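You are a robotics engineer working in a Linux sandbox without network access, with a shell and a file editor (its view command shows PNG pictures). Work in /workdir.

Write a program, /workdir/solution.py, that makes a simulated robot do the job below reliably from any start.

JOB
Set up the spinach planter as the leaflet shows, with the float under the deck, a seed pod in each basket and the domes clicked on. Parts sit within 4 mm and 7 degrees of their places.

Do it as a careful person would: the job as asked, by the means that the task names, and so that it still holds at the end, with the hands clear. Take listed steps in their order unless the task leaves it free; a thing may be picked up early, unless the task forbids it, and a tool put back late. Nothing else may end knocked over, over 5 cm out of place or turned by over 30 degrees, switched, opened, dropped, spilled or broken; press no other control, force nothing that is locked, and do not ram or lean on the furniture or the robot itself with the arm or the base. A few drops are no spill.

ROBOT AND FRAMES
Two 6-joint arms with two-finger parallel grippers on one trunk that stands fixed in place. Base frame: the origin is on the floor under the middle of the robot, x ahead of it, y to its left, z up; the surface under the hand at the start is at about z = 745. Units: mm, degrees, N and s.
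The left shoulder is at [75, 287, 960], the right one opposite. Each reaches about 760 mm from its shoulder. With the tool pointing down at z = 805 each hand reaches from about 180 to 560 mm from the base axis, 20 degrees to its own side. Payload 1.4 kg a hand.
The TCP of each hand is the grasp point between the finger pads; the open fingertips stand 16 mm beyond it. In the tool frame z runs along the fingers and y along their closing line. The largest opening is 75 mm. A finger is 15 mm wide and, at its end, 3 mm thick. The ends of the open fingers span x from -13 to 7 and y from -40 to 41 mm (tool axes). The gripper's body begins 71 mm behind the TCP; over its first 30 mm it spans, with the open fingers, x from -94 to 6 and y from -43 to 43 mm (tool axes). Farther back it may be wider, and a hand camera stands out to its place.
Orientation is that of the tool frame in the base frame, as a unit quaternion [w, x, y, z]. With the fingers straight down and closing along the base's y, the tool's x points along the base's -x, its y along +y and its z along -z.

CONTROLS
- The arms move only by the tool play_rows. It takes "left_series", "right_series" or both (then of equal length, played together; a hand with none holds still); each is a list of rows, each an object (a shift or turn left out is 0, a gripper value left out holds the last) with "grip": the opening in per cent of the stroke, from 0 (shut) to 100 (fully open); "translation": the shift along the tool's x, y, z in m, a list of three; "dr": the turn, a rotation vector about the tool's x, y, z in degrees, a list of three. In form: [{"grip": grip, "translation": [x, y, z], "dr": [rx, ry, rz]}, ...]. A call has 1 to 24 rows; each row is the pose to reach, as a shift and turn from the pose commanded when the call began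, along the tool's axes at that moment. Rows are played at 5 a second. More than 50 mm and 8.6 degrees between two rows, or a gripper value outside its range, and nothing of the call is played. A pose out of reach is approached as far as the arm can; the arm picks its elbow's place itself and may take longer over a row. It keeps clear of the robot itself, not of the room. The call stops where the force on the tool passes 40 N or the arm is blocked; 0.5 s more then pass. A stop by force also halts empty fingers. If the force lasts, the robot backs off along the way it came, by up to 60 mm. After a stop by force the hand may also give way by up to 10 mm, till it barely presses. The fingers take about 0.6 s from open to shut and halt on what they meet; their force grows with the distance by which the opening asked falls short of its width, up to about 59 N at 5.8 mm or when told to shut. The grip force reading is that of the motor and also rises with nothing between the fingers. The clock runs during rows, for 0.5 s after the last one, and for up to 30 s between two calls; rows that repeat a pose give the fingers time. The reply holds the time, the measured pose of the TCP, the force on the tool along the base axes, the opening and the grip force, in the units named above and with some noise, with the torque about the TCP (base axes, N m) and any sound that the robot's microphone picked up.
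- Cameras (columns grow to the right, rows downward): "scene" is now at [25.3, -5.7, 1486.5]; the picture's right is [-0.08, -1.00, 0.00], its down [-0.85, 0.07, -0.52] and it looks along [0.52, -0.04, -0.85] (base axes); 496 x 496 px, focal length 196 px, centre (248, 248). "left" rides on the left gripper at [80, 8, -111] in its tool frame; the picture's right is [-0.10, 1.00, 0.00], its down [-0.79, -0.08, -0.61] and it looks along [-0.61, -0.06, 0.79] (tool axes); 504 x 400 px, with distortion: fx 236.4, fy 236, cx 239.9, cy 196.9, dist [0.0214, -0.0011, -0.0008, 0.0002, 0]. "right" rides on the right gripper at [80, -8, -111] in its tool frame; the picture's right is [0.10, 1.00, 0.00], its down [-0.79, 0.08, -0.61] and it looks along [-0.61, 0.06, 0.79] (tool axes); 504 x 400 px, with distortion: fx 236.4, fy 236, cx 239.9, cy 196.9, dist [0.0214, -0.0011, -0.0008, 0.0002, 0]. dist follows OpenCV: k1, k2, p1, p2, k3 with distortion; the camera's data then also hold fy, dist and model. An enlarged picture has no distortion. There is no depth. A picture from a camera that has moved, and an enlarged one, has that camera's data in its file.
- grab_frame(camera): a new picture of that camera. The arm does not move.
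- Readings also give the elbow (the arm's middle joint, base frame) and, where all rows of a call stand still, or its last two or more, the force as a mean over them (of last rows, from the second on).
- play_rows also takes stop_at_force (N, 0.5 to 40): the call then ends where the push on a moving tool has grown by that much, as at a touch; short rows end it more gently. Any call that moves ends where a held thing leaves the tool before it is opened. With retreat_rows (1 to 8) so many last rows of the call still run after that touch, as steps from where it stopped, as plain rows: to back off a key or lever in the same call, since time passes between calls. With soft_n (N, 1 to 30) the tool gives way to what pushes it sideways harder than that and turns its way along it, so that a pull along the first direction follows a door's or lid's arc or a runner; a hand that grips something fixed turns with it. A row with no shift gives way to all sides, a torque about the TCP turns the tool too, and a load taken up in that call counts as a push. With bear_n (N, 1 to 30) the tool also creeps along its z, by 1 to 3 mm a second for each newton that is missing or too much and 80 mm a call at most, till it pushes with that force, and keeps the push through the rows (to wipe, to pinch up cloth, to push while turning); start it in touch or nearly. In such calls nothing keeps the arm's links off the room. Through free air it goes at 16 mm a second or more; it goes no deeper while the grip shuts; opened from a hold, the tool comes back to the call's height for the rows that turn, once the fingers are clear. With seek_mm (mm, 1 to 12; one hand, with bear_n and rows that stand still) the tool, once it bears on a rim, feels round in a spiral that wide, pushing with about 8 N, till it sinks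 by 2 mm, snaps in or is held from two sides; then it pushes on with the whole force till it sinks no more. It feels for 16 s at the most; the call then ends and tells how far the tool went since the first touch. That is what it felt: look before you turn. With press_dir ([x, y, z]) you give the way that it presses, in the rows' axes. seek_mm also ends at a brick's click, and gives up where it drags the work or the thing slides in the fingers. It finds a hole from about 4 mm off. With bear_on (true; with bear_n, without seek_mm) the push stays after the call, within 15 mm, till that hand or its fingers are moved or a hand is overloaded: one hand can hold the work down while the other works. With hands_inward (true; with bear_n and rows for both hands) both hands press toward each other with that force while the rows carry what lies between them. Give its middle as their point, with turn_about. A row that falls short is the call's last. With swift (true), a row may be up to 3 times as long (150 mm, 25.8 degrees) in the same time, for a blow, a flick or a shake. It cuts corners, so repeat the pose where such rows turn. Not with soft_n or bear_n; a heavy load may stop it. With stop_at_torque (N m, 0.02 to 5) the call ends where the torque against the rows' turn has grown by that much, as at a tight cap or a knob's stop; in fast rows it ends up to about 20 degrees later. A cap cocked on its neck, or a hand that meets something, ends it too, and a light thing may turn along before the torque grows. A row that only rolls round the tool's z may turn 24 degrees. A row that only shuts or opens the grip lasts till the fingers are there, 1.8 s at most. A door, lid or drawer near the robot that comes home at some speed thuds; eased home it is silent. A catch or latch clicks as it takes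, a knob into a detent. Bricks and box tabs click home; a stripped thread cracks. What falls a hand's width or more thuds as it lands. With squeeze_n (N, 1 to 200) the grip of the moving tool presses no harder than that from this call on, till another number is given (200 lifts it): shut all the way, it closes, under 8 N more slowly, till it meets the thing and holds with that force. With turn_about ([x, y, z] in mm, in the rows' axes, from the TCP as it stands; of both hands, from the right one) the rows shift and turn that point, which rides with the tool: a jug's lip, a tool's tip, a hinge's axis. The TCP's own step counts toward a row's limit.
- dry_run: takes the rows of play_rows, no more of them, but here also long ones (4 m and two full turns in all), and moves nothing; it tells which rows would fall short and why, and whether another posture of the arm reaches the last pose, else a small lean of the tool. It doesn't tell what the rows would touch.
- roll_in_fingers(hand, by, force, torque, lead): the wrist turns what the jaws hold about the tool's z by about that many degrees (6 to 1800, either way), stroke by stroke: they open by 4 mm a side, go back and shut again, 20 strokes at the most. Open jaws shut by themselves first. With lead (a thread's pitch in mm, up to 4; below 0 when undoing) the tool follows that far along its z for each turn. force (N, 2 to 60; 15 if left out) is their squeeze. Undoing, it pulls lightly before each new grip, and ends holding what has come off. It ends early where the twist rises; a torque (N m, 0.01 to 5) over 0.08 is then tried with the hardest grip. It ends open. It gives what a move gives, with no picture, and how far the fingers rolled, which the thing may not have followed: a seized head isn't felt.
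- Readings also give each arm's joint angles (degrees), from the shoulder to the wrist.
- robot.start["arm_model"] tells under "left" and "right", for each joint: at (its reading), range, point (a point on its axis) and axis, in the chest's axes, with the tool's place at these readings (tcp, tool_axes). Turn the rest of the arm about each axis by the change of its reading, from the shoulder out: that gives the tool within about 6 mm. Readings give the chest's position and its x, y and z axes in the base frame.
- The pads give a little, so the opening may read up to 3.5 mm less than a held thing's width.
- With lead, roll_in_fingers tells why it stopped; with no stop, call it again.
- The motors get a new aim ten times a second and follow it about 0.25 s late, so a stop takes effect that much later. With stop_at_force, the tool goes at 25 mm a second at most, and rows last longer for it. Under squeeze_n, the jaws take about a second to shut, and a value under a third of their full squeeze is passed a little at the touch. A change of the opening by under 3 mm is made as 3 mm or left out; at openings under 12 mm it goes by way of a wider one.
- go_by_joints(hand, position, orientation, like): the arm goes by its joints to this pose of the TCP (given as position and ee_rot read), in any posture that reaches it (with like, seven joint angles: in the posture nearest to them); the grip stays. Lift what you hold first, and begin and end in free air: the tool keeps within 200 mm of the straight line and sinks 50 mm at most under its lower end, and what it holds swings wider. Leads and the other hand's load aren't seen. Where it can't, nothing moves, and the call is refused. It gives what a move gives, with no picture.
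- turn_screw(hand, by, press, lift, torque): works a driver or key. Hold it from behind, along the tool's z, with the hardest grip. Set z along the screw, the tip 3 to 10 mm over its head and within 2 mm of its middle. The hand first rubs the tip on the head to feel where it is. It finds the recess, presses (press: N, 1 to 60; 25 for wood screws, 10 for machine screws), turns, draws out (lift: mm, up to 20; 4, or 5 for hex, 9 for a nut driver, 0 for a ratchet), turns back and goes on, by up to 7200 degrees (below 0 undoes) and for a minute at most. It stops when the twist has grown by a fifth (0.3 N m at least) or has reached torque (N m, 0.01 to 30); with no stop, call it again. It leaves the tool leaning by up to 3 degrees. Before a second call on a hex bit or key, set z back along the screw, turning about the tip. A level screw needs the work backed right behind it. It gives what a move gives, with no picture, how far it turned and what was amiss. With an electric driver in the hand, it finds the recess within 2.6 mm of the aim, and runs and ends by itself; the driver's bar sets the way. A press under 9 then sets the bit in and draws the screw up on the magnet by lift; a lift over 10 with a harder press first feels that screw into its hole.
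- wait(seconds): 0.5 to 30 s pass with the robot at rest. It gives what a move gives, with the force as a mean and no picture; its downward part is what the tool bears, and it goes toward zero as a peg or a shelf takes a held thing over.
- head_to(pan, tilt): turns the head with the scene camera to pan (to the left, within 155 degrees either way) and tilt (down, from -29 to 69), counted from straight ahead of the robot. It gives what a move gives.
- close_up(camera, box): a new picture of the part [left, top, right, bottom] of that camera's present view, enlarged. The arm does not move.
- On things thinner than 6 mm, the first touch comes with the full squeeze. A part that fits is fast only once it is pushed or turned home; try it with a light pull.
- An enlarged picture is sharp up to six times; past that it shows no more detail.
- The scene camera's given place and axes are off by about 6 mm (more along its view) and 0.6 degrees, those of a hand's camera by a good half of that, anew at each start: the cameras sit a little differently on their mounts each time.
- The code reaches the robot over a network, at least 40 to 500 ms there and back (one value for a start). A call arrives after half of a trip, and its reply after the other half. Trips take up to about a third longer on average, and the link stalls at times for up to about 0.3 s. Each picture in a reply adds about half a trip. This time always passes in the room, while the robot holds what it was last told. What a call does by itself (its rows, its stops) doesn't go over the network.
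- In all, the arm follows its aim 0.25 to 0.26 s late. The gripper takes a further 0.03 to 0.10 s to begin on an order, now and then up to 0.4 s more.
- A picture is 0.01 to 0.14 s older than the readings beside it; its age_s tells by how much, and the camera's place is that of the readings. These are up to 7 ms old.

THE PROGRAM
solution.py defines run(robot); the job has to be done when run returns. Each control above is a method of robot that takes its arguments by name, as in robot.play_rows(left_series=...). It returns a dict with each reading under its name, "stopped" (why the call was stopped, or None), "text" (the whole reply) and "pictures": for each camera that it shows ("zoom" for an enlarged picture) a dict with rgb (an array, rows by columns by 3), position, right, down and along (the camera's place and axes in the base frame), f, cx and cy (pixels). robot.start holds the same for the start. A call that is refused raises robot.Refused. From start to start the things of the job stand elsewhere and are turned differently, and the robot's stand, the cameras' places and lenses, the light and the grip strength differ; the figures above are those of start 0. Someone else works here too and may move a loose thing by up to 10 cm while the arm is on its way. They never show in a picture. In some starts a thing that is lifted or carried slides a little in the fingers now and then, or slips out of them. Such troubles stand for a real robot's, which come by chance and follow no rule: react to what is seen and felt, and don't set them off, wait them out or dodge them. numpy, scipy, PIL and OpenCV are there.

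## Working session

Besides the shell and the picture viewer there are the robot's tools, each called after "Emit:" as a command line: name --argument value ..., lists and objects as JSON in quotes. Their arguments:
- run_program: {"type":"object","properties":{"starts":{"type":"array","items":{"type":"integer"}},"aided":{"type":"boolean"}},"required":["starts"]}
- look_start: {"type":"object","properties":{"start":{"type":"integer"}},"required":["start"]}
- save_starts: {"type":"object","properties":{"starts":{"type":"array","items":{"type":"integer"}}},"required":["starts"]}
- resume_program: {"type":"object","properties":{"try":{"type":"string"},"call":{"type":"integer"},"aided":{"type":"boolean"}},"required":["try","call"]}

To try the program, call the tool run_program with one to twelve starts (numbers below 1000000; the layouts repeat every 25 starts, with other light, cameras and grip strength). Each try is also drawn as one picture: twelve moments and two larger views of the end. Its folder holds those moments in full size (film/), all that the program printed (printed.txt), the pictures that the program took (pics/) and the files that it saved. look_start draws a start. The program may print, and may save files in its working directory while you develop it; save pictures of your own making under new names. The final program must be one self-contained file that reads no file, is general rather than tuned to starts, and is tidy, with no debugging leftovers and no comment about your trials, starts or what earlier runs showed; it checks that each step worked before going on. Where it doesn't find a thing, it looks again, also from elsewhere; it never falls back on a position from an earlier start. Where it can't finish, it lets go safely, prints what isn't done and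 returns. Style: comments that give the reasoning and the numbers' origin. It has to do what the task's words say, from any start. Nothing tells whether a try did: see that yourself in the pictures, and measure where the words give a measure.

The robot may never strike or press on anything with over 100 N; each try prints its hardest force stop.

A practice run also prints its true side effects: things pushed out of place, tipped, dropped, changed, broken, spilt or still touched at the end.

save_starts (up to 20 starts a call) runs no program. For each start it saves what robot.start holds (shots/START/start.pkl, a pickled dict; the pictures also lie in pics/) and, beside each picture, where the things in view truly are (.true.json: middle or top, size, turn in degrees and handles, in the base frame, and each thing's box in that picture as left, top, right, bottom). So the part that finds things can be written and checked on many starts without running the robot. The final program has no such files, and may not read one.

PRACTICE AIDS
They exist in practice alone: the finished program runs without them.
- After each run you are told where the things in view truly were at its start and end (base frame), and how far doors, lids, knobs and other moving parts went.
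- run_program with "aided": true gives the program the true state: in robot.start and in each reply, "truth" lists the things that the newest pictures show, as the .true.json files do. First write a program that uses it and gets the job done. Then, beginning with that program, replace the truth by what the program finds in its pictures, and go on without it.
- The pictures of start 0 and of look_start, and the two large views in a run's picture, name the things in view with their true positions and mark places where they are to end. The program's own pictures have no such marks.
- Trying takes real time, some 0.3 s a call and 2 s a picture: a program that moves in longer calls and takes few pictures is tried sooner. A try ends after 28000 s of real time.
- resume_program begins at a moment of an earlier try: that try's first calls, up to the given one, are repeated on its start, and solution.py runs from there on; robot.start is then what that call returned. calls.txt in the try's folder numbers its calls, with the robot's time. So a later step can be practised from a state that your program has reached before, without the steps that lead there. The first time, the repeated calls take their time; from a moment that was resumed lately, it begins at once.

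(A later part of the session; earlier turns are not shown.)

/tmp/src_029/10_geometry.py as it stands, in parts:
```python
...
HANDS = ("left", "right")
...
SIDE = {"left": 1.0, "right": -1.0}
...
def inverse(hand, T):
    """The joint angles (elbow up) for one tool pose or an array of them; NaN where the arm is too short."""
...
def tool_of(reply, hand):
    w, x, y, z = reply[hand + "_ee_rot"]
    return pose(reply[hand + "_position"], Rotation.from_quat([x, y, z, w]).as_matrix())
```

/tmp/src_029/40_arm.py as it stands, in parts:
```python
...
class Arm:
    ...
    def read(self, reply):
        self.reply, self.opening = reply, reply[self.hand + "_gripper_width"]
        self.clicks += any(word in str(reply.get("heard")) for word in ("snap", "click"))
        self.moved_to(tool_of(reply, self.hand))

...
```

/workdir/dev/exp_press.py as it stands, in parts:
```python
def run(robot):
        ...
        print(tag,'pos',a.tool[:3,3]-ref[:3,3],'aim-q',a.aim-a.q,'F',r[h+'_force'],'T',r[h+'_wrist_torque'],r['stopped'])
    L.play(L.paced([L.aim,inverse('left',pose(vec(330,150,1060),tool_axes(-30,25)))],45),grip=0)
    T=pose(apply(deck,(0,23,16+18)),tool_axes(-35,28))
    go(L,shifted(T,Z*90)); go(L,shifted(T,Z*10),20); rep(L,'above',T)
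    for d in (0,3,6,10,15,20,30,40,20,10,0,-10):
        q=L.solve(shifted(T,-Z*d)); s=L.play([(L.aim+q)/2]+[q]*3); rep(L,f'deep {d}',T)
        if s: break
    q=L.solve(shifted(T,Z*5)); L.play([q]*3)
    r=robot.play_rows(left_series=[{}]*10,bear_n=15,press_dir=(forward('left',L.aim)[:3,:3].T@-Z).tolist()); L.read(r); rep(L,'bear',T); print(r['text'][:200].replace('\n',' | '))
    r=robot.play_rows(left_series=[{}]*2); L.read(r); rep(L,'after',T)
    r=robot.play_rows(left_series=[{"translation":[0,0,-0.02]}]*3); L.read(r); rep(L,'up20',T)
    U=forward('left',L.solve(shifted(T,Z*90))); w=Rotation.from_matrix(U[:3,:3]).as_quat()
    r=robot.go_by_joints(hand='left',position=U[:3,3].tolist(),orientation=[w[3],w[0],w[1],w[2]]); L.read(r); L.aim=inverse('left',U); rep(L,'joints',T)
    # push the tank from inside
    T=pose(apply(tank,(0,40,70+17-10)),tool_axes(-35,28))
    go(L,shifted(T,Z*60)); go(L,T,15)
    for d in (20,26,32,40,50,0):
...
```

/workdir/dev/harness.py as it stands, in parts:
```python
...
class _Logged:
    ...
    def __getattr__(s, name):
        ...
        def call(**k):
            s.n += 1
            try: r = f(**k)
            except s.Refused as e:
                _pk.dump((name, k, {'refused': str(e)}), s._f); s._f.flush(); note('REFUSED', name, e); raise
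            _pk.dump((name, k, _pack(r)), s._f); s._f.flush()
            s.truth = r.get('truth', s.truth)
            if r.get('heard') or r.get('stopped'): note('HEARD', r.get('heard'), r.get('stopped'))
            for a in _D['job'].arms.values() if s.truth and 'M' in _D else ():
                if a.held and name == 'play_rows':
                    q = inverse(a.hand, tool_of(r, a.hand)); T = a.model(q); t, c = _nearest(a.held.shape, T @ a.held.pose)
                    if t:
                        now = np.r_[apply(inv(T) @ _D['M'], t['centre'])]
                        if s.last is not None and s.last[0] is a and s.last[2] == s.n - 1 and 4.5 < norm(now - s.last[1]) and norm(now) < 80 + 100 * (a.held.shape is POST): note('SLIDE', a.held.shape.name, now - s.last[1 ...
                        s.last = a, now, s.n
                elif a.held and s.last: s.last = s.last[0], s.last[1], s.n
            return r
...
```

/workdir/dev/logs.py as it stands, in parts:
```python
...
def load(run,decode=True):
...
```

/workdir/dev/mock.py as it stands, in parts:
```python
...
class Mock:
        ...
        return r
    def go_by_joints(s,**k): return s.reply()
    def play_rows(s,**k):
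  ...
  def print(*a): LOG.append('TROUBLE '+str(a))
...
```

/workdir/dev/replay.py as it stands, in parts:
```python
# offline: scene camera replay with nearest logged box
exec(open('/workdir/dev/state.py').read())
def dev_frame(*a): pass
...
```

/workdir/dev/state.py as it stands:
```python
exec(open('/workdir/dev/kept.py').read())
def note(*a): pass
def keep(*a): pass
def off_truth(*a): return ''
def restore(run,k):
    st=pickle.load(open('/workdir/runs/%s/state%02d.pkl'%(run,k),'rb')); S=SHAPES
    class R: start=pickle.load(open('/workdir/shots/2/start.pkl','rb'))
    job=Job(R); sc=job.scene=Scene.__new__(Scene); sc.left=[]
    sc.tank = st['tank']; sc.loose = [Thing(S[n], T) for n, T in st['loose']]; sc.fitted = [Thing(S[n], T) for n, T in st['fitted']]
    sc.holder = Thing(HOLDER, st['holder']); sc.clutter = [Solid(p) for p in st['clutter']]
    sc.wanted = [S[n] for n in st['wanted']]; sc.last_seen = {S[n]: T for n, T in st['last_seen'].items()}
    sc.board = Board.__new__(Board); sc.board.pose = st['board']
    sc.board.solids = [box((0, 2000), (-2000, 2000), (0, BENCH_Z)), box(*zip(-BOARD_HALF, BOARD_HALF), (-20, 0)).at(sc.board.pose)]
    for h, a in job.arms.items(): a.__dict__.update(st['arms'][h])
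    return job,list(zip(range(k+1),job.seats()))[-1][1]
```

View /tmp/a.png

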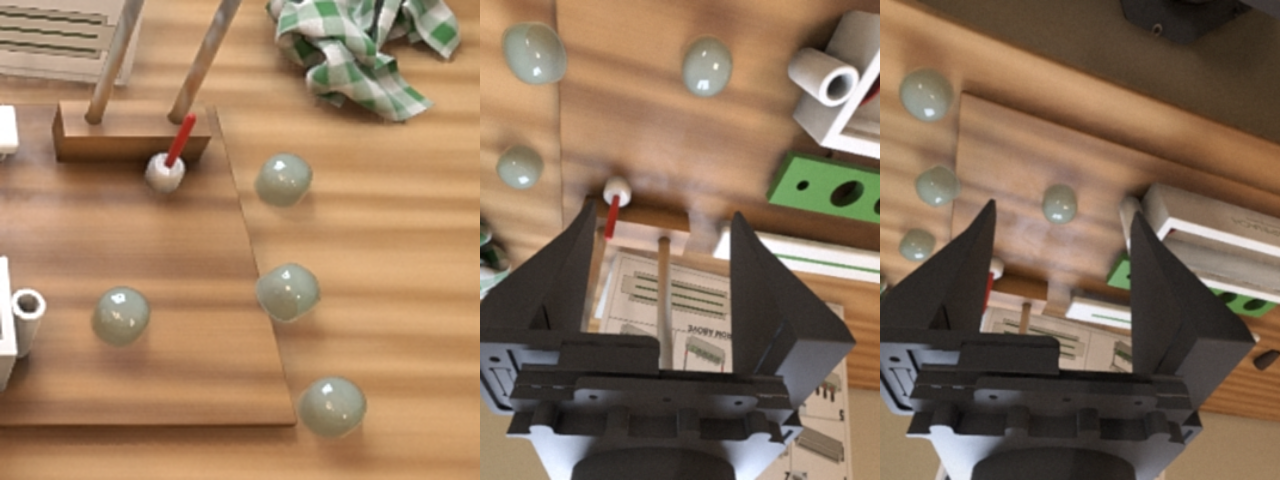

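```bash
cd /workdir && cat > /tmp/t10.py <<'E'
exec(open('/workdir/dev/state.py').read())
import re,collections
L=load('029_start16',False)
for n in (193,195,196,197,206,217,218,219):
    name,k,r=L[n]; print(n,name,len(k.get('left_series',[])),r['left_joint angles'],r['left_force'],'|',r['text'].split('\n')[0][:300])
print(L[195][2]['text'][:900]); print(list(L[195][2].keys()))
C=collections.Counter()
for run in sorted(glob.glob('runs/02[4-9]*')):
    for n,(name,k,r) in enumerate(load(run.split('/')[1],False)):
        if name in('play_rows','go_by_joints') and 'text' in r:
            head=r['text'].split('clock')[0]; key=re.sub(r'[\d.]+','#',head)[:200]
            C[key]+=1
            if 'short' in head or 'reach' in head: print(run,n,head[:200].replace('\n',' '))
for k,c in C.most_common(12): print(c,repr(k))
E
python3 /tmp/t10.py
```

```text
193 play_rows 7 [15.3, -10.2, 0.0, 149.8, 39.4, 90.7, 88.1] [0.2, -0.2, 1.6] | clock: 309.9
195 play_rows 6 [15.5, -5.4, 0.0, 152.3, 32.8, 90.7, 88.3] [-0.1, 0.3, 0.7] | clock: 311.6
196 play_rows 7 [15.9, -15.2, 0.0, 143.3, 51.6, 90.6, 88.5] [-0.1, -0.2, -0.6] | clock: 313.7
197 play_rows 18 [-84.9, -10.7, 0.0, 97.1, 82.3, 89.9, 0.5] [1.0, -0.8, -2.0] | clock: 318.0
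206 play_rows 8 [0.1, 49.4, 0.0, 84.3, 9.9, 89.5, -4.2] [-4.4, 0.7, 0.6] | clock: 339.4
217 play_rows 8 [-7.2, -9.6, 0.0, 154.2, 38.5, 71.2, 79.5] [-0.6, 1.2, 0.0] | clock: 360.3
218 play_rows 8 [-16.0, -18.7, 0.0, 136.9, 68.1, 72.7, 70.2] [-0.2, -0.5, -1.5] | clock: 362.6
219 play_rows 14 [-74.9, -8.6, 0.0, 91.5, 87.3, 88.3, 10.1] [-0.3, -1.1, -2.0] | clock: 365.7
clock: 311.6
left_position: [221.9, 211.7, 809.6]
left_ee_rot: [0.007, -0.593, 0.805, 0.001]
left_force: [-0.1, 0.3, 0.7]
left_wrist_torque: [0.04, 0.03, 0.0]
left_gripper_width: 64.1
left_gripper_force: 0.1
left_joint angles: [15.5, -5.4, 0.0, 152.3, 32.8, 90.7, 88.3]
left_elbow: [54.9, 300.9, 1222.8]
left hand out of reach, approached as far as the arm can: row 4 (row 4: the arm would meet the robot's body; short by 8.0 mm and 0.0 degrees)
right_position: [78.1, -513.8, 1048.0]
right_ee_rot: [0.083, 0.673, 0.731, -0.074]
right_force: [0.4, 0.4, 0.8]
right_wrist_torque: [-0.01, -0.01, -0.04]
right_gripper_width: 37.2
right_gripper_force: 0.1
right_joint angles: [-85.3, -12.4, 0.0, 99.1, 80.5, 89.8, -0.1]
right_elbow: [57.0, -263.1, 1217.9]
left joints allow a turn about the tool's z of: [140.0, 0.0]
chest position: [-0.2, 0.0, 960.1]
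chest axes: [[1.0, 0.0, 0.0], [0.0, 1.0, 0.0], [0.0, 
['stopped', 'text', 'clock', 'left_position', 'left_ee_rot', 'left_force', 'left_wrist_torque', 'left_gripper_width', 'left_gripper_force', 'left_joint angles', 'left_elbow', 'left hand out of reach, approached as far as the arm can', 'right_position', 'right_ee_rot', 'right_force', 'right_wrist_torque', 'right_gripper_width', 'right_gripper_force', 'right_joint angles', 'right_elbow', "left joints allow a turn about the tool's z of", 'chest position', 'chest axes', 'head pan, tilt', 'pictures']
8347 ''
```

```bash
cd /workdir && cat > /tmp/t11.py <<'E'
exec(open('/workdir/dev/state.py').read())
import re,collections
C=collections.Counter(); Q=[]
for run in sorted(glob.glob('runs/02[0-9]*')):
    try: L=load(run.split('/')[1],False)
    except Exception as e: continue
    for n,(name,k,r) in enumerate(L):
        for key in r:
            C[key]+=1
            if 'reach' in key: 
                h=key.split()[0]; print(run[5:],n,len(k.get(h+'_series',[])),inverse(h,tool_of(r,h)).round(),r[key][:130])
        if 'left_position' in r: Q+=[np.r_[inverse(h,tool_of(r,h)),SIDE[h]] for h in HANDS]
print({k:c for k,c in C.items() if c<5000}); np.save('/tmp/Q.npy',Q)
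E
python3 /tmp/t11.py
```

```text
023_start4 1064 5 [ 40. -27. 165.  -9.  32.  25.] row 3 (row 3: the arm would meet the robot's body; short by 5.0 mm and 0.0 degrees)
023_start4 1119 5 [ 41. -27. 164.  -7.  33.  27.] row 2 (row 2: the arm would meet the robot's body; short by 4.0 mm and 1.0 degrees)
029_start16 195 6 [-15.  -5. 152.  33.  -1. -88.] row 4 (row 4: the arm would meet the robot's body; short by 8.0 mm and 0.0 degrees)
029_start16 217 8 [  7. -10. 154.  39.  19. -79.] row 2 (row 2: the arm would meet the robot's body; short by 6.0 mm and 0.0 degrees)
029_start16 219 14 [ 75.  -9.  92.  87.   2. -10.] row 12 (row 12: joint 4 at its end (1 is at the shoulder); short by 37.0 mm and 3.0 degrees)
{'arm_model': 47, 'left_mean force': 1307, 'right_mean force': 1307, 'taken': 1939, '2.25 times; it has an f, cx and cy of its own': 11, '4.47 times; it has an f, cx and cy of its own': 13, '2.54 times; it has an f, cx and cy of its own': 47, '2.82 times; it has an f, cx and cy of its own': 57, '2.58 times; it has an f, cx and cy of its own': 75, '2.08 times; it has an f, cx and cy of its own': 33, '4.03 times; it has an f, cx and cy of its own': 9, '2.42 times; it has an f, cx and cy of its own': 52, '2.61 times; it has an f, cx and cy of its own': 29, '2.34 times; it has an f, cx and cy of its own': 112, '2.03 times; it has an f, cx and cy of its own': 6, '3.85 times; it has an f, cx and cy of its own': 5, '2.32 times; it has an f, cx and cy of its own': 82, '2.53 times; it has an f, cx and cy of its own': 74, '2.29 times; it has an f, cx and cy of its own': 37, '2.12 times; it has an f, cx and cy of its own': 10, '4.31 times; it has an f, cx and cy of its own': 6, '2.39 times; it has an f, cx and cy of its own': 67, '2.64 times; it has an f, cx and cy of its own': 109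, '2.41 times; it has an f, cx and cy of its own': 50, '1.82 times; it has an f, cx and cy of its own': 3, '3.57 times; it has an f, cx and cy of its own': 52, '2.40 times; it has an f, cx and cy of its own': 45, '4.82 times; it has an f, cx and cy of its own': 2, '2.71 times; it has an f, cx and cy of its own': 102, '2.95 times; it has an f, cx and cy of its own': 11, '2.65 times; it has an f, cx and cy of its own': 18, '2.24 times; it has an f, cx and cy of its own': 8, '4.24 times; it has an f, cx and cy of its own': 214, '2.19 times; it has an f, cx and cy of its own': 41, '2.68 times; it has an f, cx and cy of its own': 138, 'stopped in row 4 (right hand)': 1, '2.01 times; it has an f, cx and cy of its own': 3, '1.94 times; it has an f, cx and cy of its own': 3, '1.71 times; it has an f, cx and cy of its own': 1, '3.16 times; it has an f, cx and cy of its own': 81, '1.74 times; it has an f, cx and cy of its own': 1, 'heard': 105, 'stopped in row 4 (left hand)': 1, '2.38 times; it has an f, cx and cy of its own': 46, '2.60 times; it has an f, cx and cy of its own': 46, '2.35 times; it has an f, cx and cy of its own': 203, '3.79 times; it has an f, cx and cy of its own': 227, '3.01 times; it has an f, cx and cy of its own': 3, '2.77 times; it has an f, cx and cy of its own': 104, '2.13 times; it has an f, cx and cy of its own': 7, '1.86 times; it has an f, cx and cy of its own': 2, '3.81 times; it has an f, cx and cy of its own': 2, '1.84 times; it has an f, cx and cy of its own': 2, '1.83 times; it has an f, cx and cy of its own': 1, '1.02 times; it has an f, cx and cy of its own': 71, '3.59 times; it has an f, cx and cy of its own': 30, '2.94 times; it has an f, cx and cy of its own': 4, '3.20 times; it has an f, cx and cy of its own': 45, '2.79 times; it has an f,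 cx and cy of its own': 62, '3.62 times; it has an f, cx and cy of its own': 201, '4.10 times; it has an f, cx and cy of its own': 222, '3.29 times; it has an f, cx and cy of its own': 2, '2.85 times; it has an f, cx and cy of its own': 7, '4.07 times; it has an f, cx and cy of its own': 69, '3.49 times; it has an f, cx and cy of its own': 17, '2.26 times; it has an f, cx and cy of its own': 50, '3.28 times; it has an f, cx and cy of its own': 177, '2.55 times; it has an f, cx and cy of its own': 5, '3.25 times; it has an f, cx and cy of its own': 20, '2.83 times; it has an f, cx and cy of its own': 22, '4.86 times; it has an f, cx and cy of its own': 2, '2.76 times; it has an f, cx and cy of its own': 64, '2.97 times; it has an f, cx and cy of its own': 172, '2.62 times; it has an f, cx and cy of its own': 45, '4.59 times; it has an f, cx and cy of its own': 232, '2.80 times; it has an f, cx and cy of its own': 15, '2.69 times; it has an f, cx and cy of its own': 12, '1.98 times; it has an f, cx and cy of its own': 4, '1.97 times; it has an f, cx and cy of its own': 3, '2.47 times; it has an f, cx and cy of its own': 26, '3.10 times; it has an f, cx and cy of its own': 7, '2.52 times; it has an f, cx and cy of its own': 56, '3.11 times; it has an f, cx and cy of its own': 8, '2.66 times; it has an f, cx and cy of its own': 8, '3.32 times; it has an f, cx and cy of its own': 4, '2.28 times; it has an f, cx and cy of its own': 32, '3.45 times; it has an f, cx and cy of its own': 17, '3.12 times; it has an f, cx and cy of its own': 25, '2.99 times; it has an f, cx and cy of its own': 5, '4.55 times; it has an f, cx and cy of its own': 6, '2.31 times; it has an f, cx and cy of its own': 95, '2.57 times; it has an f, cx and cy of its own': 12, '3.13 times; it has an f, cx and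 cy of its own': 5, '2.81 times; it has an f, cx and cy of its own': 18, '2.49 times; it has an f, cx and cy of its own': 31, '3.15 times; it has an f, cx and cy of its own': 3, '2.14 times; it has an f, cx and cy of its own': 9, '4.16 times; it has an f, cx and cy of its own': 4, '3.42 times; it has an f, cx and cy of its own': 35, '3.09 times; it has an f, cx and cy of its own': 27, '3.31 times; it has an f, cx and cy of its own': 14, '3.04 times; it has an f, cx and cy of its own': 25, '2.20 times; it has an f, cx and cy of its own': 9, '3.33 times; it has an f, cx and cy of its own': 21, '3.02 times; it has an f, cx and cy of its own': 99, '2.16 times; it has an f, cx and cy of its own': 10, '3.36 times; it has an f, cx and cy of its own': 37, '3.07 times; it has an f, cx and cy of its own': 30, '2.17 times; it has an f, cx and cy of its own': 6, '2.18 times; it has an f, cx and cy of its own': 6, '2.21 times; it has an f, cx and cy of its own': 10, '3.39 times; it has an f, cx and cy of its own': 32, '3.00 times; it has an f, cx and cy of its own': 21, '2.22 times; it has an f, cx and cy of its own': 13, '4.20 times; it has an f, cx and cy of its own': 44, '2.48 times; it has an f, cx and cy of its own': 67, '2.63 times; it has an f, cx and cy of its own': 13, '2.23 times; it has an f, cx and cy of its own': 6, '3.14 times; it has an f, cx and cy of its own': 40, '3.51 times; it has an f, cx and cy of its own': 11, '3.54 times; it has an f, cx and cy of its own': 97, '4.35 times; it has an f, cx and cy of its own': 84, '3.77 times; it has an f, cx and cy of its own': 3, '3.19 times; it has an f, cx and cy of its own': 22, '2.75 times; it has an f, cx and cy of its own': 20, '1.99 times; it has an f, cx and cy of its own': 2, '3.30 times; it has an f, cx and cy of its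 own': 9, '3.60 times; it has an f, cx and cy of its own': 15, '3.27 times; it has an f, cx and cy of its own': 19, '2.56 times; it has an f, cx and cy of its own': 7, '3.61 times; it has an f, cx and cy of its own': 8, '3.24 times; it has an f, cx and cy of its own': 12, '3.64 times; it has an f, cx and cy of its own': 18, '3.96 times; it has an f, cx and cy of its own': 11, '3.47 times; it has an f, cx and cy of its own': 37, '4.25 times; it has an f, cx and cy of its own': 4, 'the right forearm leant on something, up to 9 N': 1, 'the right forearm leant on something, up to 8 N': 1, '2.10 times; it has an f, cx and cy of its own': 6, '3.22 times; it has an f, cx and cy of its own': 33, '2.89 times; it has an f, cx and cy of its own': 4, '2.36 times; it has an f, cx and cy of its own': 108, '4.39 times; it has an f, cx and cy of its own': 3, '4.43 times; it has an f, cx and cy of its own': 165, '2.92 times; it has an f, cx and cy of its own': 51, '3.23 times; it has an f, cx and cy of its own': 8, '2.04 times; it has an f, cx and cy of its own': 3, '2.51 times; it has an f, cx and cy of its own': 31, '2.27 times; it has an f, cx and cy of its own': 11, '2.93 times; it has an f, cx and cy of its own': 6, '2.73 times; it has an f, cx and cy of its own': 50, '3.37 times; it has an f, cx and cy of its own': 7, 'the right forearm leant on something, up to 7 N': 4, '2.98 times; it has an f, cx and cy of its own': 8, '3.35 times; it has an f, cx and cy of its own': 10, '3.38 times; it has an f, cx and cy of its own': 4, '2.07 times; it has an f, cx and cy of its own': 4, '2.11 times; it has an f, cx and cy of its own': 9, '2.00 times; it has an f, cx and cy of its own': 2, '2.70 times; it has an f, cx and cy of its own': 9, '3.17 times; it has an f, cx and cy of its own': 16,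 '3.92 times; it has an f, cx and cy of its own': 5, '3.08 times; it has an f, cx and cy of its own': 15, '3.48 times; it has an f, cx and cy of its own': 25, '1.81 times; it has an f, cx and cy of its own': 1, '3.26 times; it has an f, cx and cy of its own': 159, '4.00 times; it has an f, cx and cy of its own': 93, '3.50 times; it has an f, cx and cy of its own': 6, '2.33 times; it has an f, cx and cy of its own': 89, 'stopped in row 21 (right hand)': 1, 'stops so far': 88, 'stopped in row 10 (right hand)': 1, '2.15 times; it has an f, cx and cy of its own': 7, '2.84 times; it has an f, cx and cy of its own': 3, '2.59 times; it has an f, cx and cy of its own': 8, '2.50 times; it has an f, cx and cy of its own': 3, '4.50 times; it has an f, cx and cy of its own': 4, '4.12 times; it has an f, cx and cy of its own': 3, '4.45 times; it has an f, cx and cy of its own': 5, '4.21 times; it has an f, cx and cy of its own': 1, '3.91 times; it has an f, cx and cy of its own': 20, '1.08 times; it has an f, cx and cy of its own': 3, '3.44 times; it has an f, cx and cy of its own': 88, '3.88 times; it has an f, cx and cy of its own': 2, '2.43 times; it has an f, cx and cy of its own': 97, '1.03 times; it has an f, cx and cy of its own': 4, '4.60 times; it has an f, cx and cy of its own': 4, '1.32 times; it has an f, cx and cy of its own': 1, '2.67 times; it has an f, cx and cy of its own': 51, '1.85 times; it has an f, cx and cy of its own': 1, '2.86 times; it has an f, cx and cy of its own': 4, '2.91 times; it has an f, cx and cy of its own': 5, '3.53 times; it has an f, cx and cy of its own': 5, 'the right forearm leant on something, up to 10 N': 2, 'the right forearm leant on something, up to 5 N': 2, '3.18 times; it has an f, cx and cy of its own': 17, '1.09 times; it has an f,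 cx and cy of its own': 2, '2.74 times; it has an f, cx and cy of its own': 38, '1.91 times; it has an f, cx and cy of its own': 1, '2.05 times; it has an f, cx and cy of its own': 2, '2.45 times; it has an f, cx and cy of its own': 6, '3.66 times; it has an f, cx and cy of its own': 1, 'right hand out of reach, approached as far as the arm can': 2, '4.51 times; it has an f, cx and cy of its own': 1, '2.37 times; it has an f, cx and cy of its own': 3, '1.96 times; it has an f, cx and cy of its own': 2, '1.05 times; it has an f, cx and cy of its own': 5, '1.04 times; it has an f, cx and cy of its own': 4, '3.65 times; it has an f, cx and cy of its own': 103, '4.13 times; it has an f, cx and cy of its own': 94, '3.34 times; it has an f, cx and cy of its own': 5, '5.90 times; it has an f, cx and cy of its own': 2, '2.96 times; it has an f, cx and cy of its own': 4, '3.05 times; it has an f, cx and cy of its own': 3, '4.71 times; it has an f, cx and cy of its own': 3, '1.18 times; it has an f, cx and cy of its own': 1, '2.30 times; it has an f, cx and cy of its own': 92, '3.03 times; it has an f, cx and cy of its own': 6, '2.87 times; it has an f, cx and cy of its own': 6, '4.56 times; it has an f, cx and cy of its own': 1, '2.02 times; it has an f, cx and cy of its own': 2, '3.46 times; it has an f, cx and cy of its own': 1, '4.89 times; it has an f, cx and cy of its own': 4, '2.44 times; it has an f, cx and cy of its own': 2, '1.06 times; it has an f, cx and cy of its own': 4, '4.01 times; it has an f, cx and cy of its own': 4, '2.09 times; it has an f, cx and cy of its own': 3, 'the right upper arm leant on something, up to 4 N': 2, '1.37 times; it has an f, cx and cy of its own': 2, '1.34 times; it has an f, cx and cy of its own': 3, 'the right upper arm leant on something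, up to 5 N': 7, 'the right upper arm leant on something, up to 6 N': 2, '4.30 times; it has an f, cx and cy of its own': 3, '4.91 times; it has an f, cx and cy of its own': 2, '4.64 times; it has an f, cx and cy of its own': 143, '2.88 times; it has an f, cx and cy of its own': 3, '3.97 times; it has an f, cx and cy of its own': 27, '2.72 times; it has an f, cx and cy of its own': 2, '4.40 times; it has an f, cx and cy of its own': 2, '5.91 times; it has an f, cx and cy of its own': 1, '3.95 times; it has an f, cx and cy of its own': 1, '3.40 times; it has an f, cx and cy of its own': 77, '2.46 times; it has an f, cx and cy of its own': 25, '3.82 times; it has an f, cx and cy of its own': 105, '1.92 times; it has an f, cx and cy of its own': 1, '3.06 times; it has an f, cx and cy of its own': 16, '2.78 times; it has an f, cx and cy of its own': 4, '5.82 times; it has an f, cx and cy of its own': 1, '1.95 times; it has an f, cx and cy of its own': 3, '4.04 times; it has an f, cx and cy of its own': 2, '2.90 times; it has an f, cx and cy of its own': 5, '4.77 times; it has an f, cx and cy of its own': 2, '3.87 times; it has an f, cx and cy of its own': 85, '4.72 times; it has an f, cx and cy of its own': 1, 'stopped in row 7 (right hand)': 1, '3.76 times; it has an f, cx and cy of its own': 135, '4.95 times; it has an f, cx and cy of its own': 1, 'stopped in row 5 (right hand)': 1, '4.17 times; it has an f, cx and cy of its own': 34, '5.11 times; it has an f, cx and cy of its own': 1, '3.67 times; it has an f, cx and cy of its own': 15, '4.96 times; it has an f, cx and cy of its own': 1, '4.68 times; it has an f, cx and cy of its own': 87, '3.55 times; it has an f, cx and cy of its own': 2, '1.89 times; it has an f, cx and cy of its own': 1, '3.56 times; it has an f, cx and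 cy of its own': 2, '1.15 times; it has an f, cx and cy of its own': 1, '1.80 times; it has an f, cx and cy of its own': 1, '2.06 times; it has an f, cx and cy of its own': 1, '5.01 times; it has an f, cx and cy of its own': 2, '5.17 times; it has an f, cx and cy of its own': 5, '3.68 times; it has an f, cx and cy of its own': 1, '3.71 times; it has an f, cx and cy of its own': 1, '1.07 times; it has an f, cx and cy of its own': 1, '3.94 times; it has an f, cx and cy of its own': 3, 'left hand out of reach, approached as far as the arm can': 3, '4.66 times; it has an f, cx and cy of its own': 1, '3.84 times; it has an f, cx and cy of its own': 1, '1.93 times; it has an f, cx and cy of its own': 1, '1.24 times; it has an f, cx and cy of its own': 2}
```

```bash
cd /workdir; wc src/*; cat src/40_arm.py
```

```text
   146    670   4926 src/10_geometry.py
   308   2160  15774 src/20_vision.py
   316   2461  16790 src/30_shapes.py
   321   2201  17520 src/40_arm.py
   335   2556  19165 src/50_scene.py
   241   1949  15410 src/55_stock.py
   193   1423  10452 src/60_plan.py
   651   4772  39397 src/70_job.py
  2511  18192 139434 total


# ---------------------------------------------------------------------------
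# One arm: where its hand truly is, and how to bring it somewhere
# ---------------------------------------------------------------------------
FRICTION = vec(0.30, 0.65, 0.50, 0.38, 0.45, 0.42)  # degrees by which each joint stops short of its aim
BACKLASH = 0.15  # degrees by which the arm trails the base motor; gravity takes up the other joints' play
LEAD = FRICTION + vec(BACKLASH, 0, 0, 0, 0, 0)
STIFFNESS = np.radians(vec(80, 80, 80, 10, 10, 10))  # N m per degree between aim and angle, from force readings
# Rough link masses (frame, centre, kg); they only give the shape of the sag, whose size is fitted.
MASSES = ((1, (0, 0, 132), 1.47), (2, (-50, 0, 125), 1.0), (3, (0, 0, 40), 0.47), (4, (0, 0, 20), 0.4),
          (5, (5, 0, 70), 0.7))
# The errors that are fitted at each start, as (usual value, spread): six joint offsets, the base's
# shift and tilt, the camera's shift and tilt on its mount, and the give of joints 2 to 5 per N m.
ERRORS = np.array([(0, 0.8), (0.6, 0.6), (0, 0.6), (0, 3), (0, 2), (0, 3),
                   (0, 15), (0, 12), (3, 5), (0, 0.3), (-0.7, 0.3), (0, 0.6),
                   (0, 4), (0, 4), (0, 4), (0, 0.35), (0, 0.35), (0, 0.35),
                   (0.03, 0.015), (0.005, 0.015), (0.3, 0.15), (0.5, 0.3)])
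UNMODELLED = np.diag(vec(0.4, 0.4, 0.4, 0.05, 0.05, 0.05) ** 2)  # what that model leaves, mm and degrees
# The links as rows of balls: (frame, from, to, radius).
LINKS = ((1, (0, 0, 150), (0, 0, 264), 50), (2, (-60, 0, 30), (-60, 0, 245), 42),
         (3, (0, 0, 37), (0, 0, 74), 40), (3, (-72, 0, 72), (-35, 0, 72), 37))


class Trouble(Exception):
    """A step did not work; the message says what was seen or felt."""


class BadGrip(Trouble):
    """A part cannot be seated as it sits in the fingers."""


class Caught(Trouble):
    """A part did not go down into its seat."""


def jacobian(hand, q):
    """Tool shift (mm) and turn (rad) per radian of each joint, and gravity's torque on each (N m)."""
    frames = links(hand, q)
    axes = np.array([f[:3, k] for f, k in zip(frames, (2, 1, 1, 1, 0, 2))])
    origins = np.array([f[:3, 3] for f in frames[:6]])
    torque = np.zeros(6)
    for k, centre, mass in MASSES:
        arm = apply(frames[k], centre) - origins[:k + 1]
        torque[:k + 1] += 9.81e-3 * mass * (axes[:k + 1, 1] * arm[:, 0] - axes[:k + 1, 0] * arm[:, 1])
    return np.vstack([np.cross(axes, frames[6][:3, 3] - origins).T, axes.T]), torque


def take(robot, camera, whole, points, margin):
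    """A camera's whole picture, or an enlarged one of the part that shows these points."""
    if points is None:
        return View(robot.grab_frame(camera=camera)["pictures"][camera])
    pixels = np.clip(whole.project(points), 0, whole.size)
    low, high = pixels.min(0) - margin, pixels.max(0) + margin
    size = whole.size * np.clip(((high - low) / whole.size).max(), 1 / 6, 0.98)  # sharp up to six times
    low = np.clip((low + high - size) / 2, 0, whole.size - size)
    reply = robot.close_up(camera=camera, box=[int(v) for v in np.r_[low, low + size]])
    return View(reply["pictures"]["zoom"])


class Arm:
    def __init__(self, robot, hand):
        self.robot, self.hand = robot, hand
        self.whole = View(robot.start["pictures"][hand])
        self.mount = inv(tool_of(robot.start, hand)) @ self.whole.given
        self.forget()
        self.held, self.held_doubt = None, None             # a Thing and its covariance, in the tool frame
        self.held_width = 0.0                               # the opening at which it was gripped
        self.clicks = 0                                     # how many were heard while this arm moved
        self.q = inverse(hand, tool_of(robot.start, hand))  # the motors' angles, as read
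        self.aim, self.aim_known = self.q.copy(), True      # and as last commanded
        self.load = np.zeros(6)                             # the share of the aim that bears a force
        self.base_angle = self.q[0]                         # the arm's side of the base joint's play
        self.read(robot.start)

    # -- the true pose ------------------------------------------------------
    def forget(self):
        self.errors, self.covariance, self.sightings = ERRORS[:, 0].copy(), np.diag(ERRORS[:, 1] ** 2), []
        self.local = np.eye(4)  # a further correction, which holds near one posture only

    def footing(self, errors):
        base = pose(BASE[self.hand])
        return self.local @ nudged(base, errors[6:12]) @ inv(base)

    @staticmethod
    def sag(errors, torque):
        return np.r_[0, errors[18:22], 0] * torque + vec(0, 0, 0, 0.09, 0.09, 0) * np.tanh(torque / 0.05)

    def model(self, q, errors=None, torque=None):
        e = self.errors if errors is None else errors
        torque = jacobian(self.hand, q)[1] if torque is None else torque
        return self.footing(e) @ forward(self.hand, q + e[:6] + self.sag(e, torque))

    def camera(self, q, errors=None, torque=None):
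        e = self.errors if errors is None else errors
        return self.model(q, e, torque) @ nudged(self.mount, e[12:18])

    @property
    def angles(self):
        return np.r_[self.base_angle, self.q[1:]]

    @property
    def tool(self):
        return self.model(self.angles)

    def roughly(self, T):
        """The joint angles for one tool pose or many, but for the sag of about half a degree."""
        return inverse(self.hand, inv(self.footing(self.errors)) @ T) - self.errors[:6]

    @property
    def limits(self):
        """The joints' ranges hold for the motors' angles and for the true ones."""
        return LOWEST - np.minimum(self.errors[:6], 0), HIGHEST - np.maximum(self.errors[:6], 0)

    def slack(self, q):
        """How many degrees the nearest joint is from the end of its range."""
        low, high = self.limits
        return np.nan_to_num(np.minimum(q - low, high - q).min(-1), nan=-99.0)

    def strain(self, q):
        """A cost for postures near the end of a joint's range or with a nearly straight elbow."""
        free = self.slack(q)
        return np.where(free < 2, np.inf, np.maximum(10 - free, 0) / 5 + np.maximum(40 - np.nan_to_num(q[..., 2]), 0) / 20)

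    def solve(self, T):
        """The joint angles that truly bring the tool to T."""
        q = self.roughly(T)
        if self.slack(q) < 0:
            raise Trouble(f"the {self.hand} hand cannot reach {T[:3, 3].round()}")
        return q - self.sag(self.errors, jacobian(self.hand, q)[1])

    def read(self, reply):
        self.reply, self.opening = reply, reply[self.hand + "_gripper_width"]
        self.clicks += any(word in str(reply.get("heard")) for word in ("snap", "click"))
        self.moved_to(tool_of(reply, self.hand))

    def moved_to(self, T):
        q = inverse(self.hand, T)
        self.q = self.q if np.isnan(q).any() else q
        self.base_angle = float(np.clip(self.base_angle, self.q[0] - BACKLASH, self.q[0] + BACKLASH))

    def frames(self, q):
        return self.footing(self.errors) @ np.array(links(self.hand, q + self.errors[:6]))

    def link_balls(self, q):
        frames = self.frames(q)
        return np.vstack([balls_at(frames[k], np.linspace((*a, r), (*b, r), 5)) for k, a, b, r in LINKS])

    def balls(self, q, opening, loaded=True):
        """The room that the arm, its hand and what it holds take up at these joint angles."""
        tool = self.frames(q)[6]
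        held = [balls_at(tool @ self.held.pose, self.held.shape.balls)] if loaded and self.held else []
        return np.vstack([self.link_balls(q), balls_at(tool, hand_balls(round(opening)))] + held)

    def solids(self):
        """The arm and its hand as solids."""
        frames, hand = self.frames(self.angles), hand_solids(self.opening) + HAND_BACK
        solids = [box((a[0] - r, b[0] + r), (-r, r), (a[2] - r, b[2] + r)).at(frames[k]) for k, a, b, r in LINKS]
        return solids + [solid.at(self.tool) for solid in hand]

    def burden(self):
        return placed(self.held.shape, self.tool @ self.held.pose) if self.held else []

    # -- the hand camera and the calibration --------------------------------
    def look(self, points=None, margin=25):
        """A picture from the hand camera; enlarged round the given base-frame points, if any."""
        self.whole.pose = self.camera(self.angles)
        view = take(self.robot, self.hand, self.whole, points, margin)
        self.moved_to(view.given @ inv(self.mount))
        view.pose, view.angles = self.camera(self.angles), self.angles
        view.fingers = [s.at(self.tool) for s in hand_solids(self.opening)]
        return view

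    def learn(self, view, fit, truth):
        """Refit the arm's errors, given that a thing that stands at `truth` appeared at fit.pose."""
        weight = fit.seen @ np.linalg.inv(np.eye(6) + UNMODELLED @ fit.seen)
        self.sightings.append((view.angles, view.pose, fit.pose, truth, weight))
        for _ in range(2):
            H = np.diag(ERRORS[:, 1] ** -2.0)
            g = H @ (ERRORS[:, 0] - self.errors)
            for q, assumed, seen, true, weight in self.sightings:
                J, expected = self.sensitivity(q, assumed, true)
                miss = gap(expected, seen)
                weight = weight / (1 + miss @ weight @ miss / 400 * (len(self.sightings) > 4))
                H, g = H + J.T @ weight @ J, g + J.T @ weight @ miss
            self.covariance = np.linalg.inv(H)
            self.errors = self.errors + self.covariance @ g

    def sensitivity(self, q, assumed, true):
        """How a thing's apparent pose changes with each error, and that apparent pose."""
        torque = jacobian(self.hand, q)[1]
        appears = [assumed @ inv(self.camera(q, self.errors + d, torque)) @ true
                   for d in np.vstack([np.zeros(len(ERRORS)), 0.01 * np.eye(len(ERRORS))])]
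        return np.column_stack([gap(appears[0], T) for T in appears[1:]]) / 0.01, appears[0]

    def doubt(self, q, T):
        """The covariance of the apparent pose of a thing at T, seen from joint angles q."""
        J = self.sensitivity(q, self.camera(q), T)[0]
        return J @ self.covariance @ J.T + UNMODELLED

    # -- moving -------------------------------------------------------------
    def play(self, aims, grip=None):
        """Play joint aims as rows, five a second; a step that is too long for one row gets several."""
        rows = [self.aim]
        for q in aims:
            step = gap(forward(self.hand, rows[-1]), forward(self.hand, q))
            rows += list(np.linspace(rows[-1], q, 2 + int(max(norm(step[:3]) / 47, norm(step[3:]) / 8)))[1:])
        for first in range(1, len(rows), 24):
            start, series, motor = inv(forward(self.hand, self.aim)), [], self.q[0]
            for self.aim in rows[first:first + 24]:
                D = start @ forward(self.hand, self.aim)
                series.append({"translation": (D[:3, 3] / 1000).tolist(), "dr": rotvec(D).tolist()})
                if grip is not None:
                    series[-1]["grip"] = float(np.clip(grip / 0.75, 0, 100))
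                motor = np.clip(motor, self.aim[0] - FRICTION[0], self.aim[0] + FRICTION[0])
                self.base_angle = np.clip(self.base_angle, motor - BACKLASH, motor + BACKLASH)
            self.send(series)

    def send(self, series, **options):
        try:
            self.read(self.robot.play_rows(**{self.hand + "_series": series}, **options))
            stopped = self.reply["stopped"]
        except self.robot.Refused as refusal:
            stopped = str(refusal)
        if self.held and self.opening < self.held_width / 2 or "left the tool" in str(stopped):
            self.held, stopped = None, "the part slipped out of the fingers"
        if stopped:
            self.aim, self.aim_known, self.load = self.q.copy(), False, np.zeros(6)
            raise Trouble(f"{self.hand} arm: {stopped}")

    def take_aim(self):
        """Rows count from the commanded pose, which a stop leaves unknown; an absolute move sets it anew."""
        T = forward(self.hand, self.q)
        x, y, z, w = Rotation.from_matrix(T[:3, :3]).as_quat().tolist()
        self.aim, self.aim_known, self.load = self.q.copy(), True, np.zeros(6)
        try:
            self.read(self.robot.go_by_joints(hand=self.hand, position=T[:3, 3].tolist(), orientation=[w, x, y, z],
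                                              like=self.reply[self.hand + "_joint angles"]))
        except self.robot.Refused:
            self.aim_known = False

    def leverage(self, q, point):
        """The shift (mm) and turn (degrees) of a point in the tool frame, per degree of each joint."""
        J = jacobian(self.hand, q)[0]
        return np.vstack([np.radians(J[:3] + np.cross(J[3:].T, forward(self.hand, q)[:3, :3] @ point).T), J[3:]])

    def bearing(self, q, push):
        """What the soft joints' aim needs on top, to carry the load or to push down with the fingertips."""
        point, weight = (self.held.middle, 9.81 * self.held.shape.mass) if self.held else (TIP, 0)
        return np.degrees(self.leverage(q, point)[2]) / 1000 * (weight - push) / STIFFNESS

    def follow(self, path, grip=None, push=0.0, rest=1, extra=0.0):
        """Bring the joints along a path, each aimed ahead of its motion by what friction costs it."""
        aims, at, way = [], self.angles, np.clip((self.aim - self.load - self.angles) / LEAD, -1, 1)
        for q, force in zip(path, np.broadcast_to(push, len(path))):
            moving = abs(q - at) > 0.1
            way, at = np.where(moving, np.sign(q - at), way), np.where(moving, q, at)
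            self.load = self.bearing(q, force)
            aims.append(at + way * (LEAD + extra * moving) + self.load)
        self.play(aims + aims[-1:] * rest, grip)

    def paced(self, corners, speed):
        """Rows along straight lines in joint space, easing in and out; speed in mm a row."""
        corners = np.array(corners)
        fine = np.vstack([np.linspace(a, b, 2 + int(abs(b - a).max() / 8)) for a, b in zip(corners, corners[1:])])
        tools = np.array([forward(self.hand, q)[:3, 3] for q in fine])
        # A row may turn by 8.6 degrees and shift by 50 mm, so a degree counts as 6 mm.
        steps = np.maximum(np.linalg.norm(np.diff(tools, axis=0), axis=1), 6 * abs(np.diff(fine, axis=0)).max(1))
        length = np.r_[0, np.cumsum(steps)]
        n = int(length[-1] / speed) + 2
        rate = np.minimum(1.0, np.minimum(np.arange(n) + 1, n - np.arange(n)) / 2)
        at = np.cumsum(rate) / rate.sum() * length[-1]
        return list(np.column_stack([np.interp(at, length, fine[:, j]) for j in range(6)]))

    def straight(self, A, B, speed):
        """The joint path that takes the tool straight from A to B, slowing down at the end."""
        step = gap(A, B)
        n = int(max(norm(step[:3]), 3 * norm(step[3:])) / speed) + 1
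        return [self.solve(nudged(A, step * s)) for s in np.r_[np.arange(1, n), n - 0.4, n] / n]

    def glide(self, *poses, speed=12.0, **options):
        poses = (self.tool,) + poses
        self.follow(sum((self.straight(A, B, speed) for A, B in zip(poses, poses[1:])), []), **options)

    def back_off(self, mm):
        """Draw the hand back along its fingers, by so much or as far as the joints allow."""
        goals = [backed(self.tool, part) for part in np.linspace(mm, 0, 8)]
        self.glide(max(goals, key=lambda T: self.slack(self.roughly(T)) > 1))

    def settle(self, T, point, tolerance, tries=6):
        """Nudge joints till a point of the tool frame is where T has it, within six tolerances.

        A joint sticks till it jumps by a quarter of a degree, and lands to 0.17 degrees. So as few
        as will do are moved, and one that has stuck is aimed farther ahead the next time.
        """
        extra = np.zeros(6)
        for _ in range(tries):
            miss = gap(self.tool @ pose(point), T @ pose(point)) / tolerance
            if norm(miss) < 1:
                return
            J, options, before = self.leverage(self.q, point) / tolerance[:, None], [], self.angles
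            for joints in (list(c) for n in range(1, 7) for c in combinations(range(6), n)):
                step = np.zeros(6)
                step[joints] = np.linalg.solve(J[:, joints].T @ J[:, joints] + 0.05 * np.eye(len(joints)), J[:, joints].T @ miss)
                step = np.sign(step) * np.maximum(abs(step), 0.25)
                options.append((norm(miss - J @ step) ** 2 + (0.17 * norm(J[:, joints])) ** 2, step))
            step = min(options, key=lambda option: option[0])[1]
            self.follow([before + step], rest=0, extra=extra)
            extra = np.where((step != 0) & (abs(self.angles - before) < 0.08), extra + 0.15, 0.0)
            note("settle", miss * tolerance, step, self.angles - before)  # dev

    def grip(self, *openings, **options):
        """Move the fingers. The aims first go back to where the joints are, or these would creep meanwhile."""
        self.load = self.bearing(self.q, 0)
        self.play([self.q + self.load])
        for _ in range(3):
            self.send([{"grip": float(np.clip(opening / 0.75, 0, 100))} for opening in openings], **options)
            openings, force = openings[-1:], self.reply[self.hand + "_gripper_force"]
            note("fingers", openings, self.opening, force)  # dev
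            if abs(self.opening - openings[0]) < 2 or force > 0.5 * min(options.get("squeeze_n", 40), 40):
                return
```

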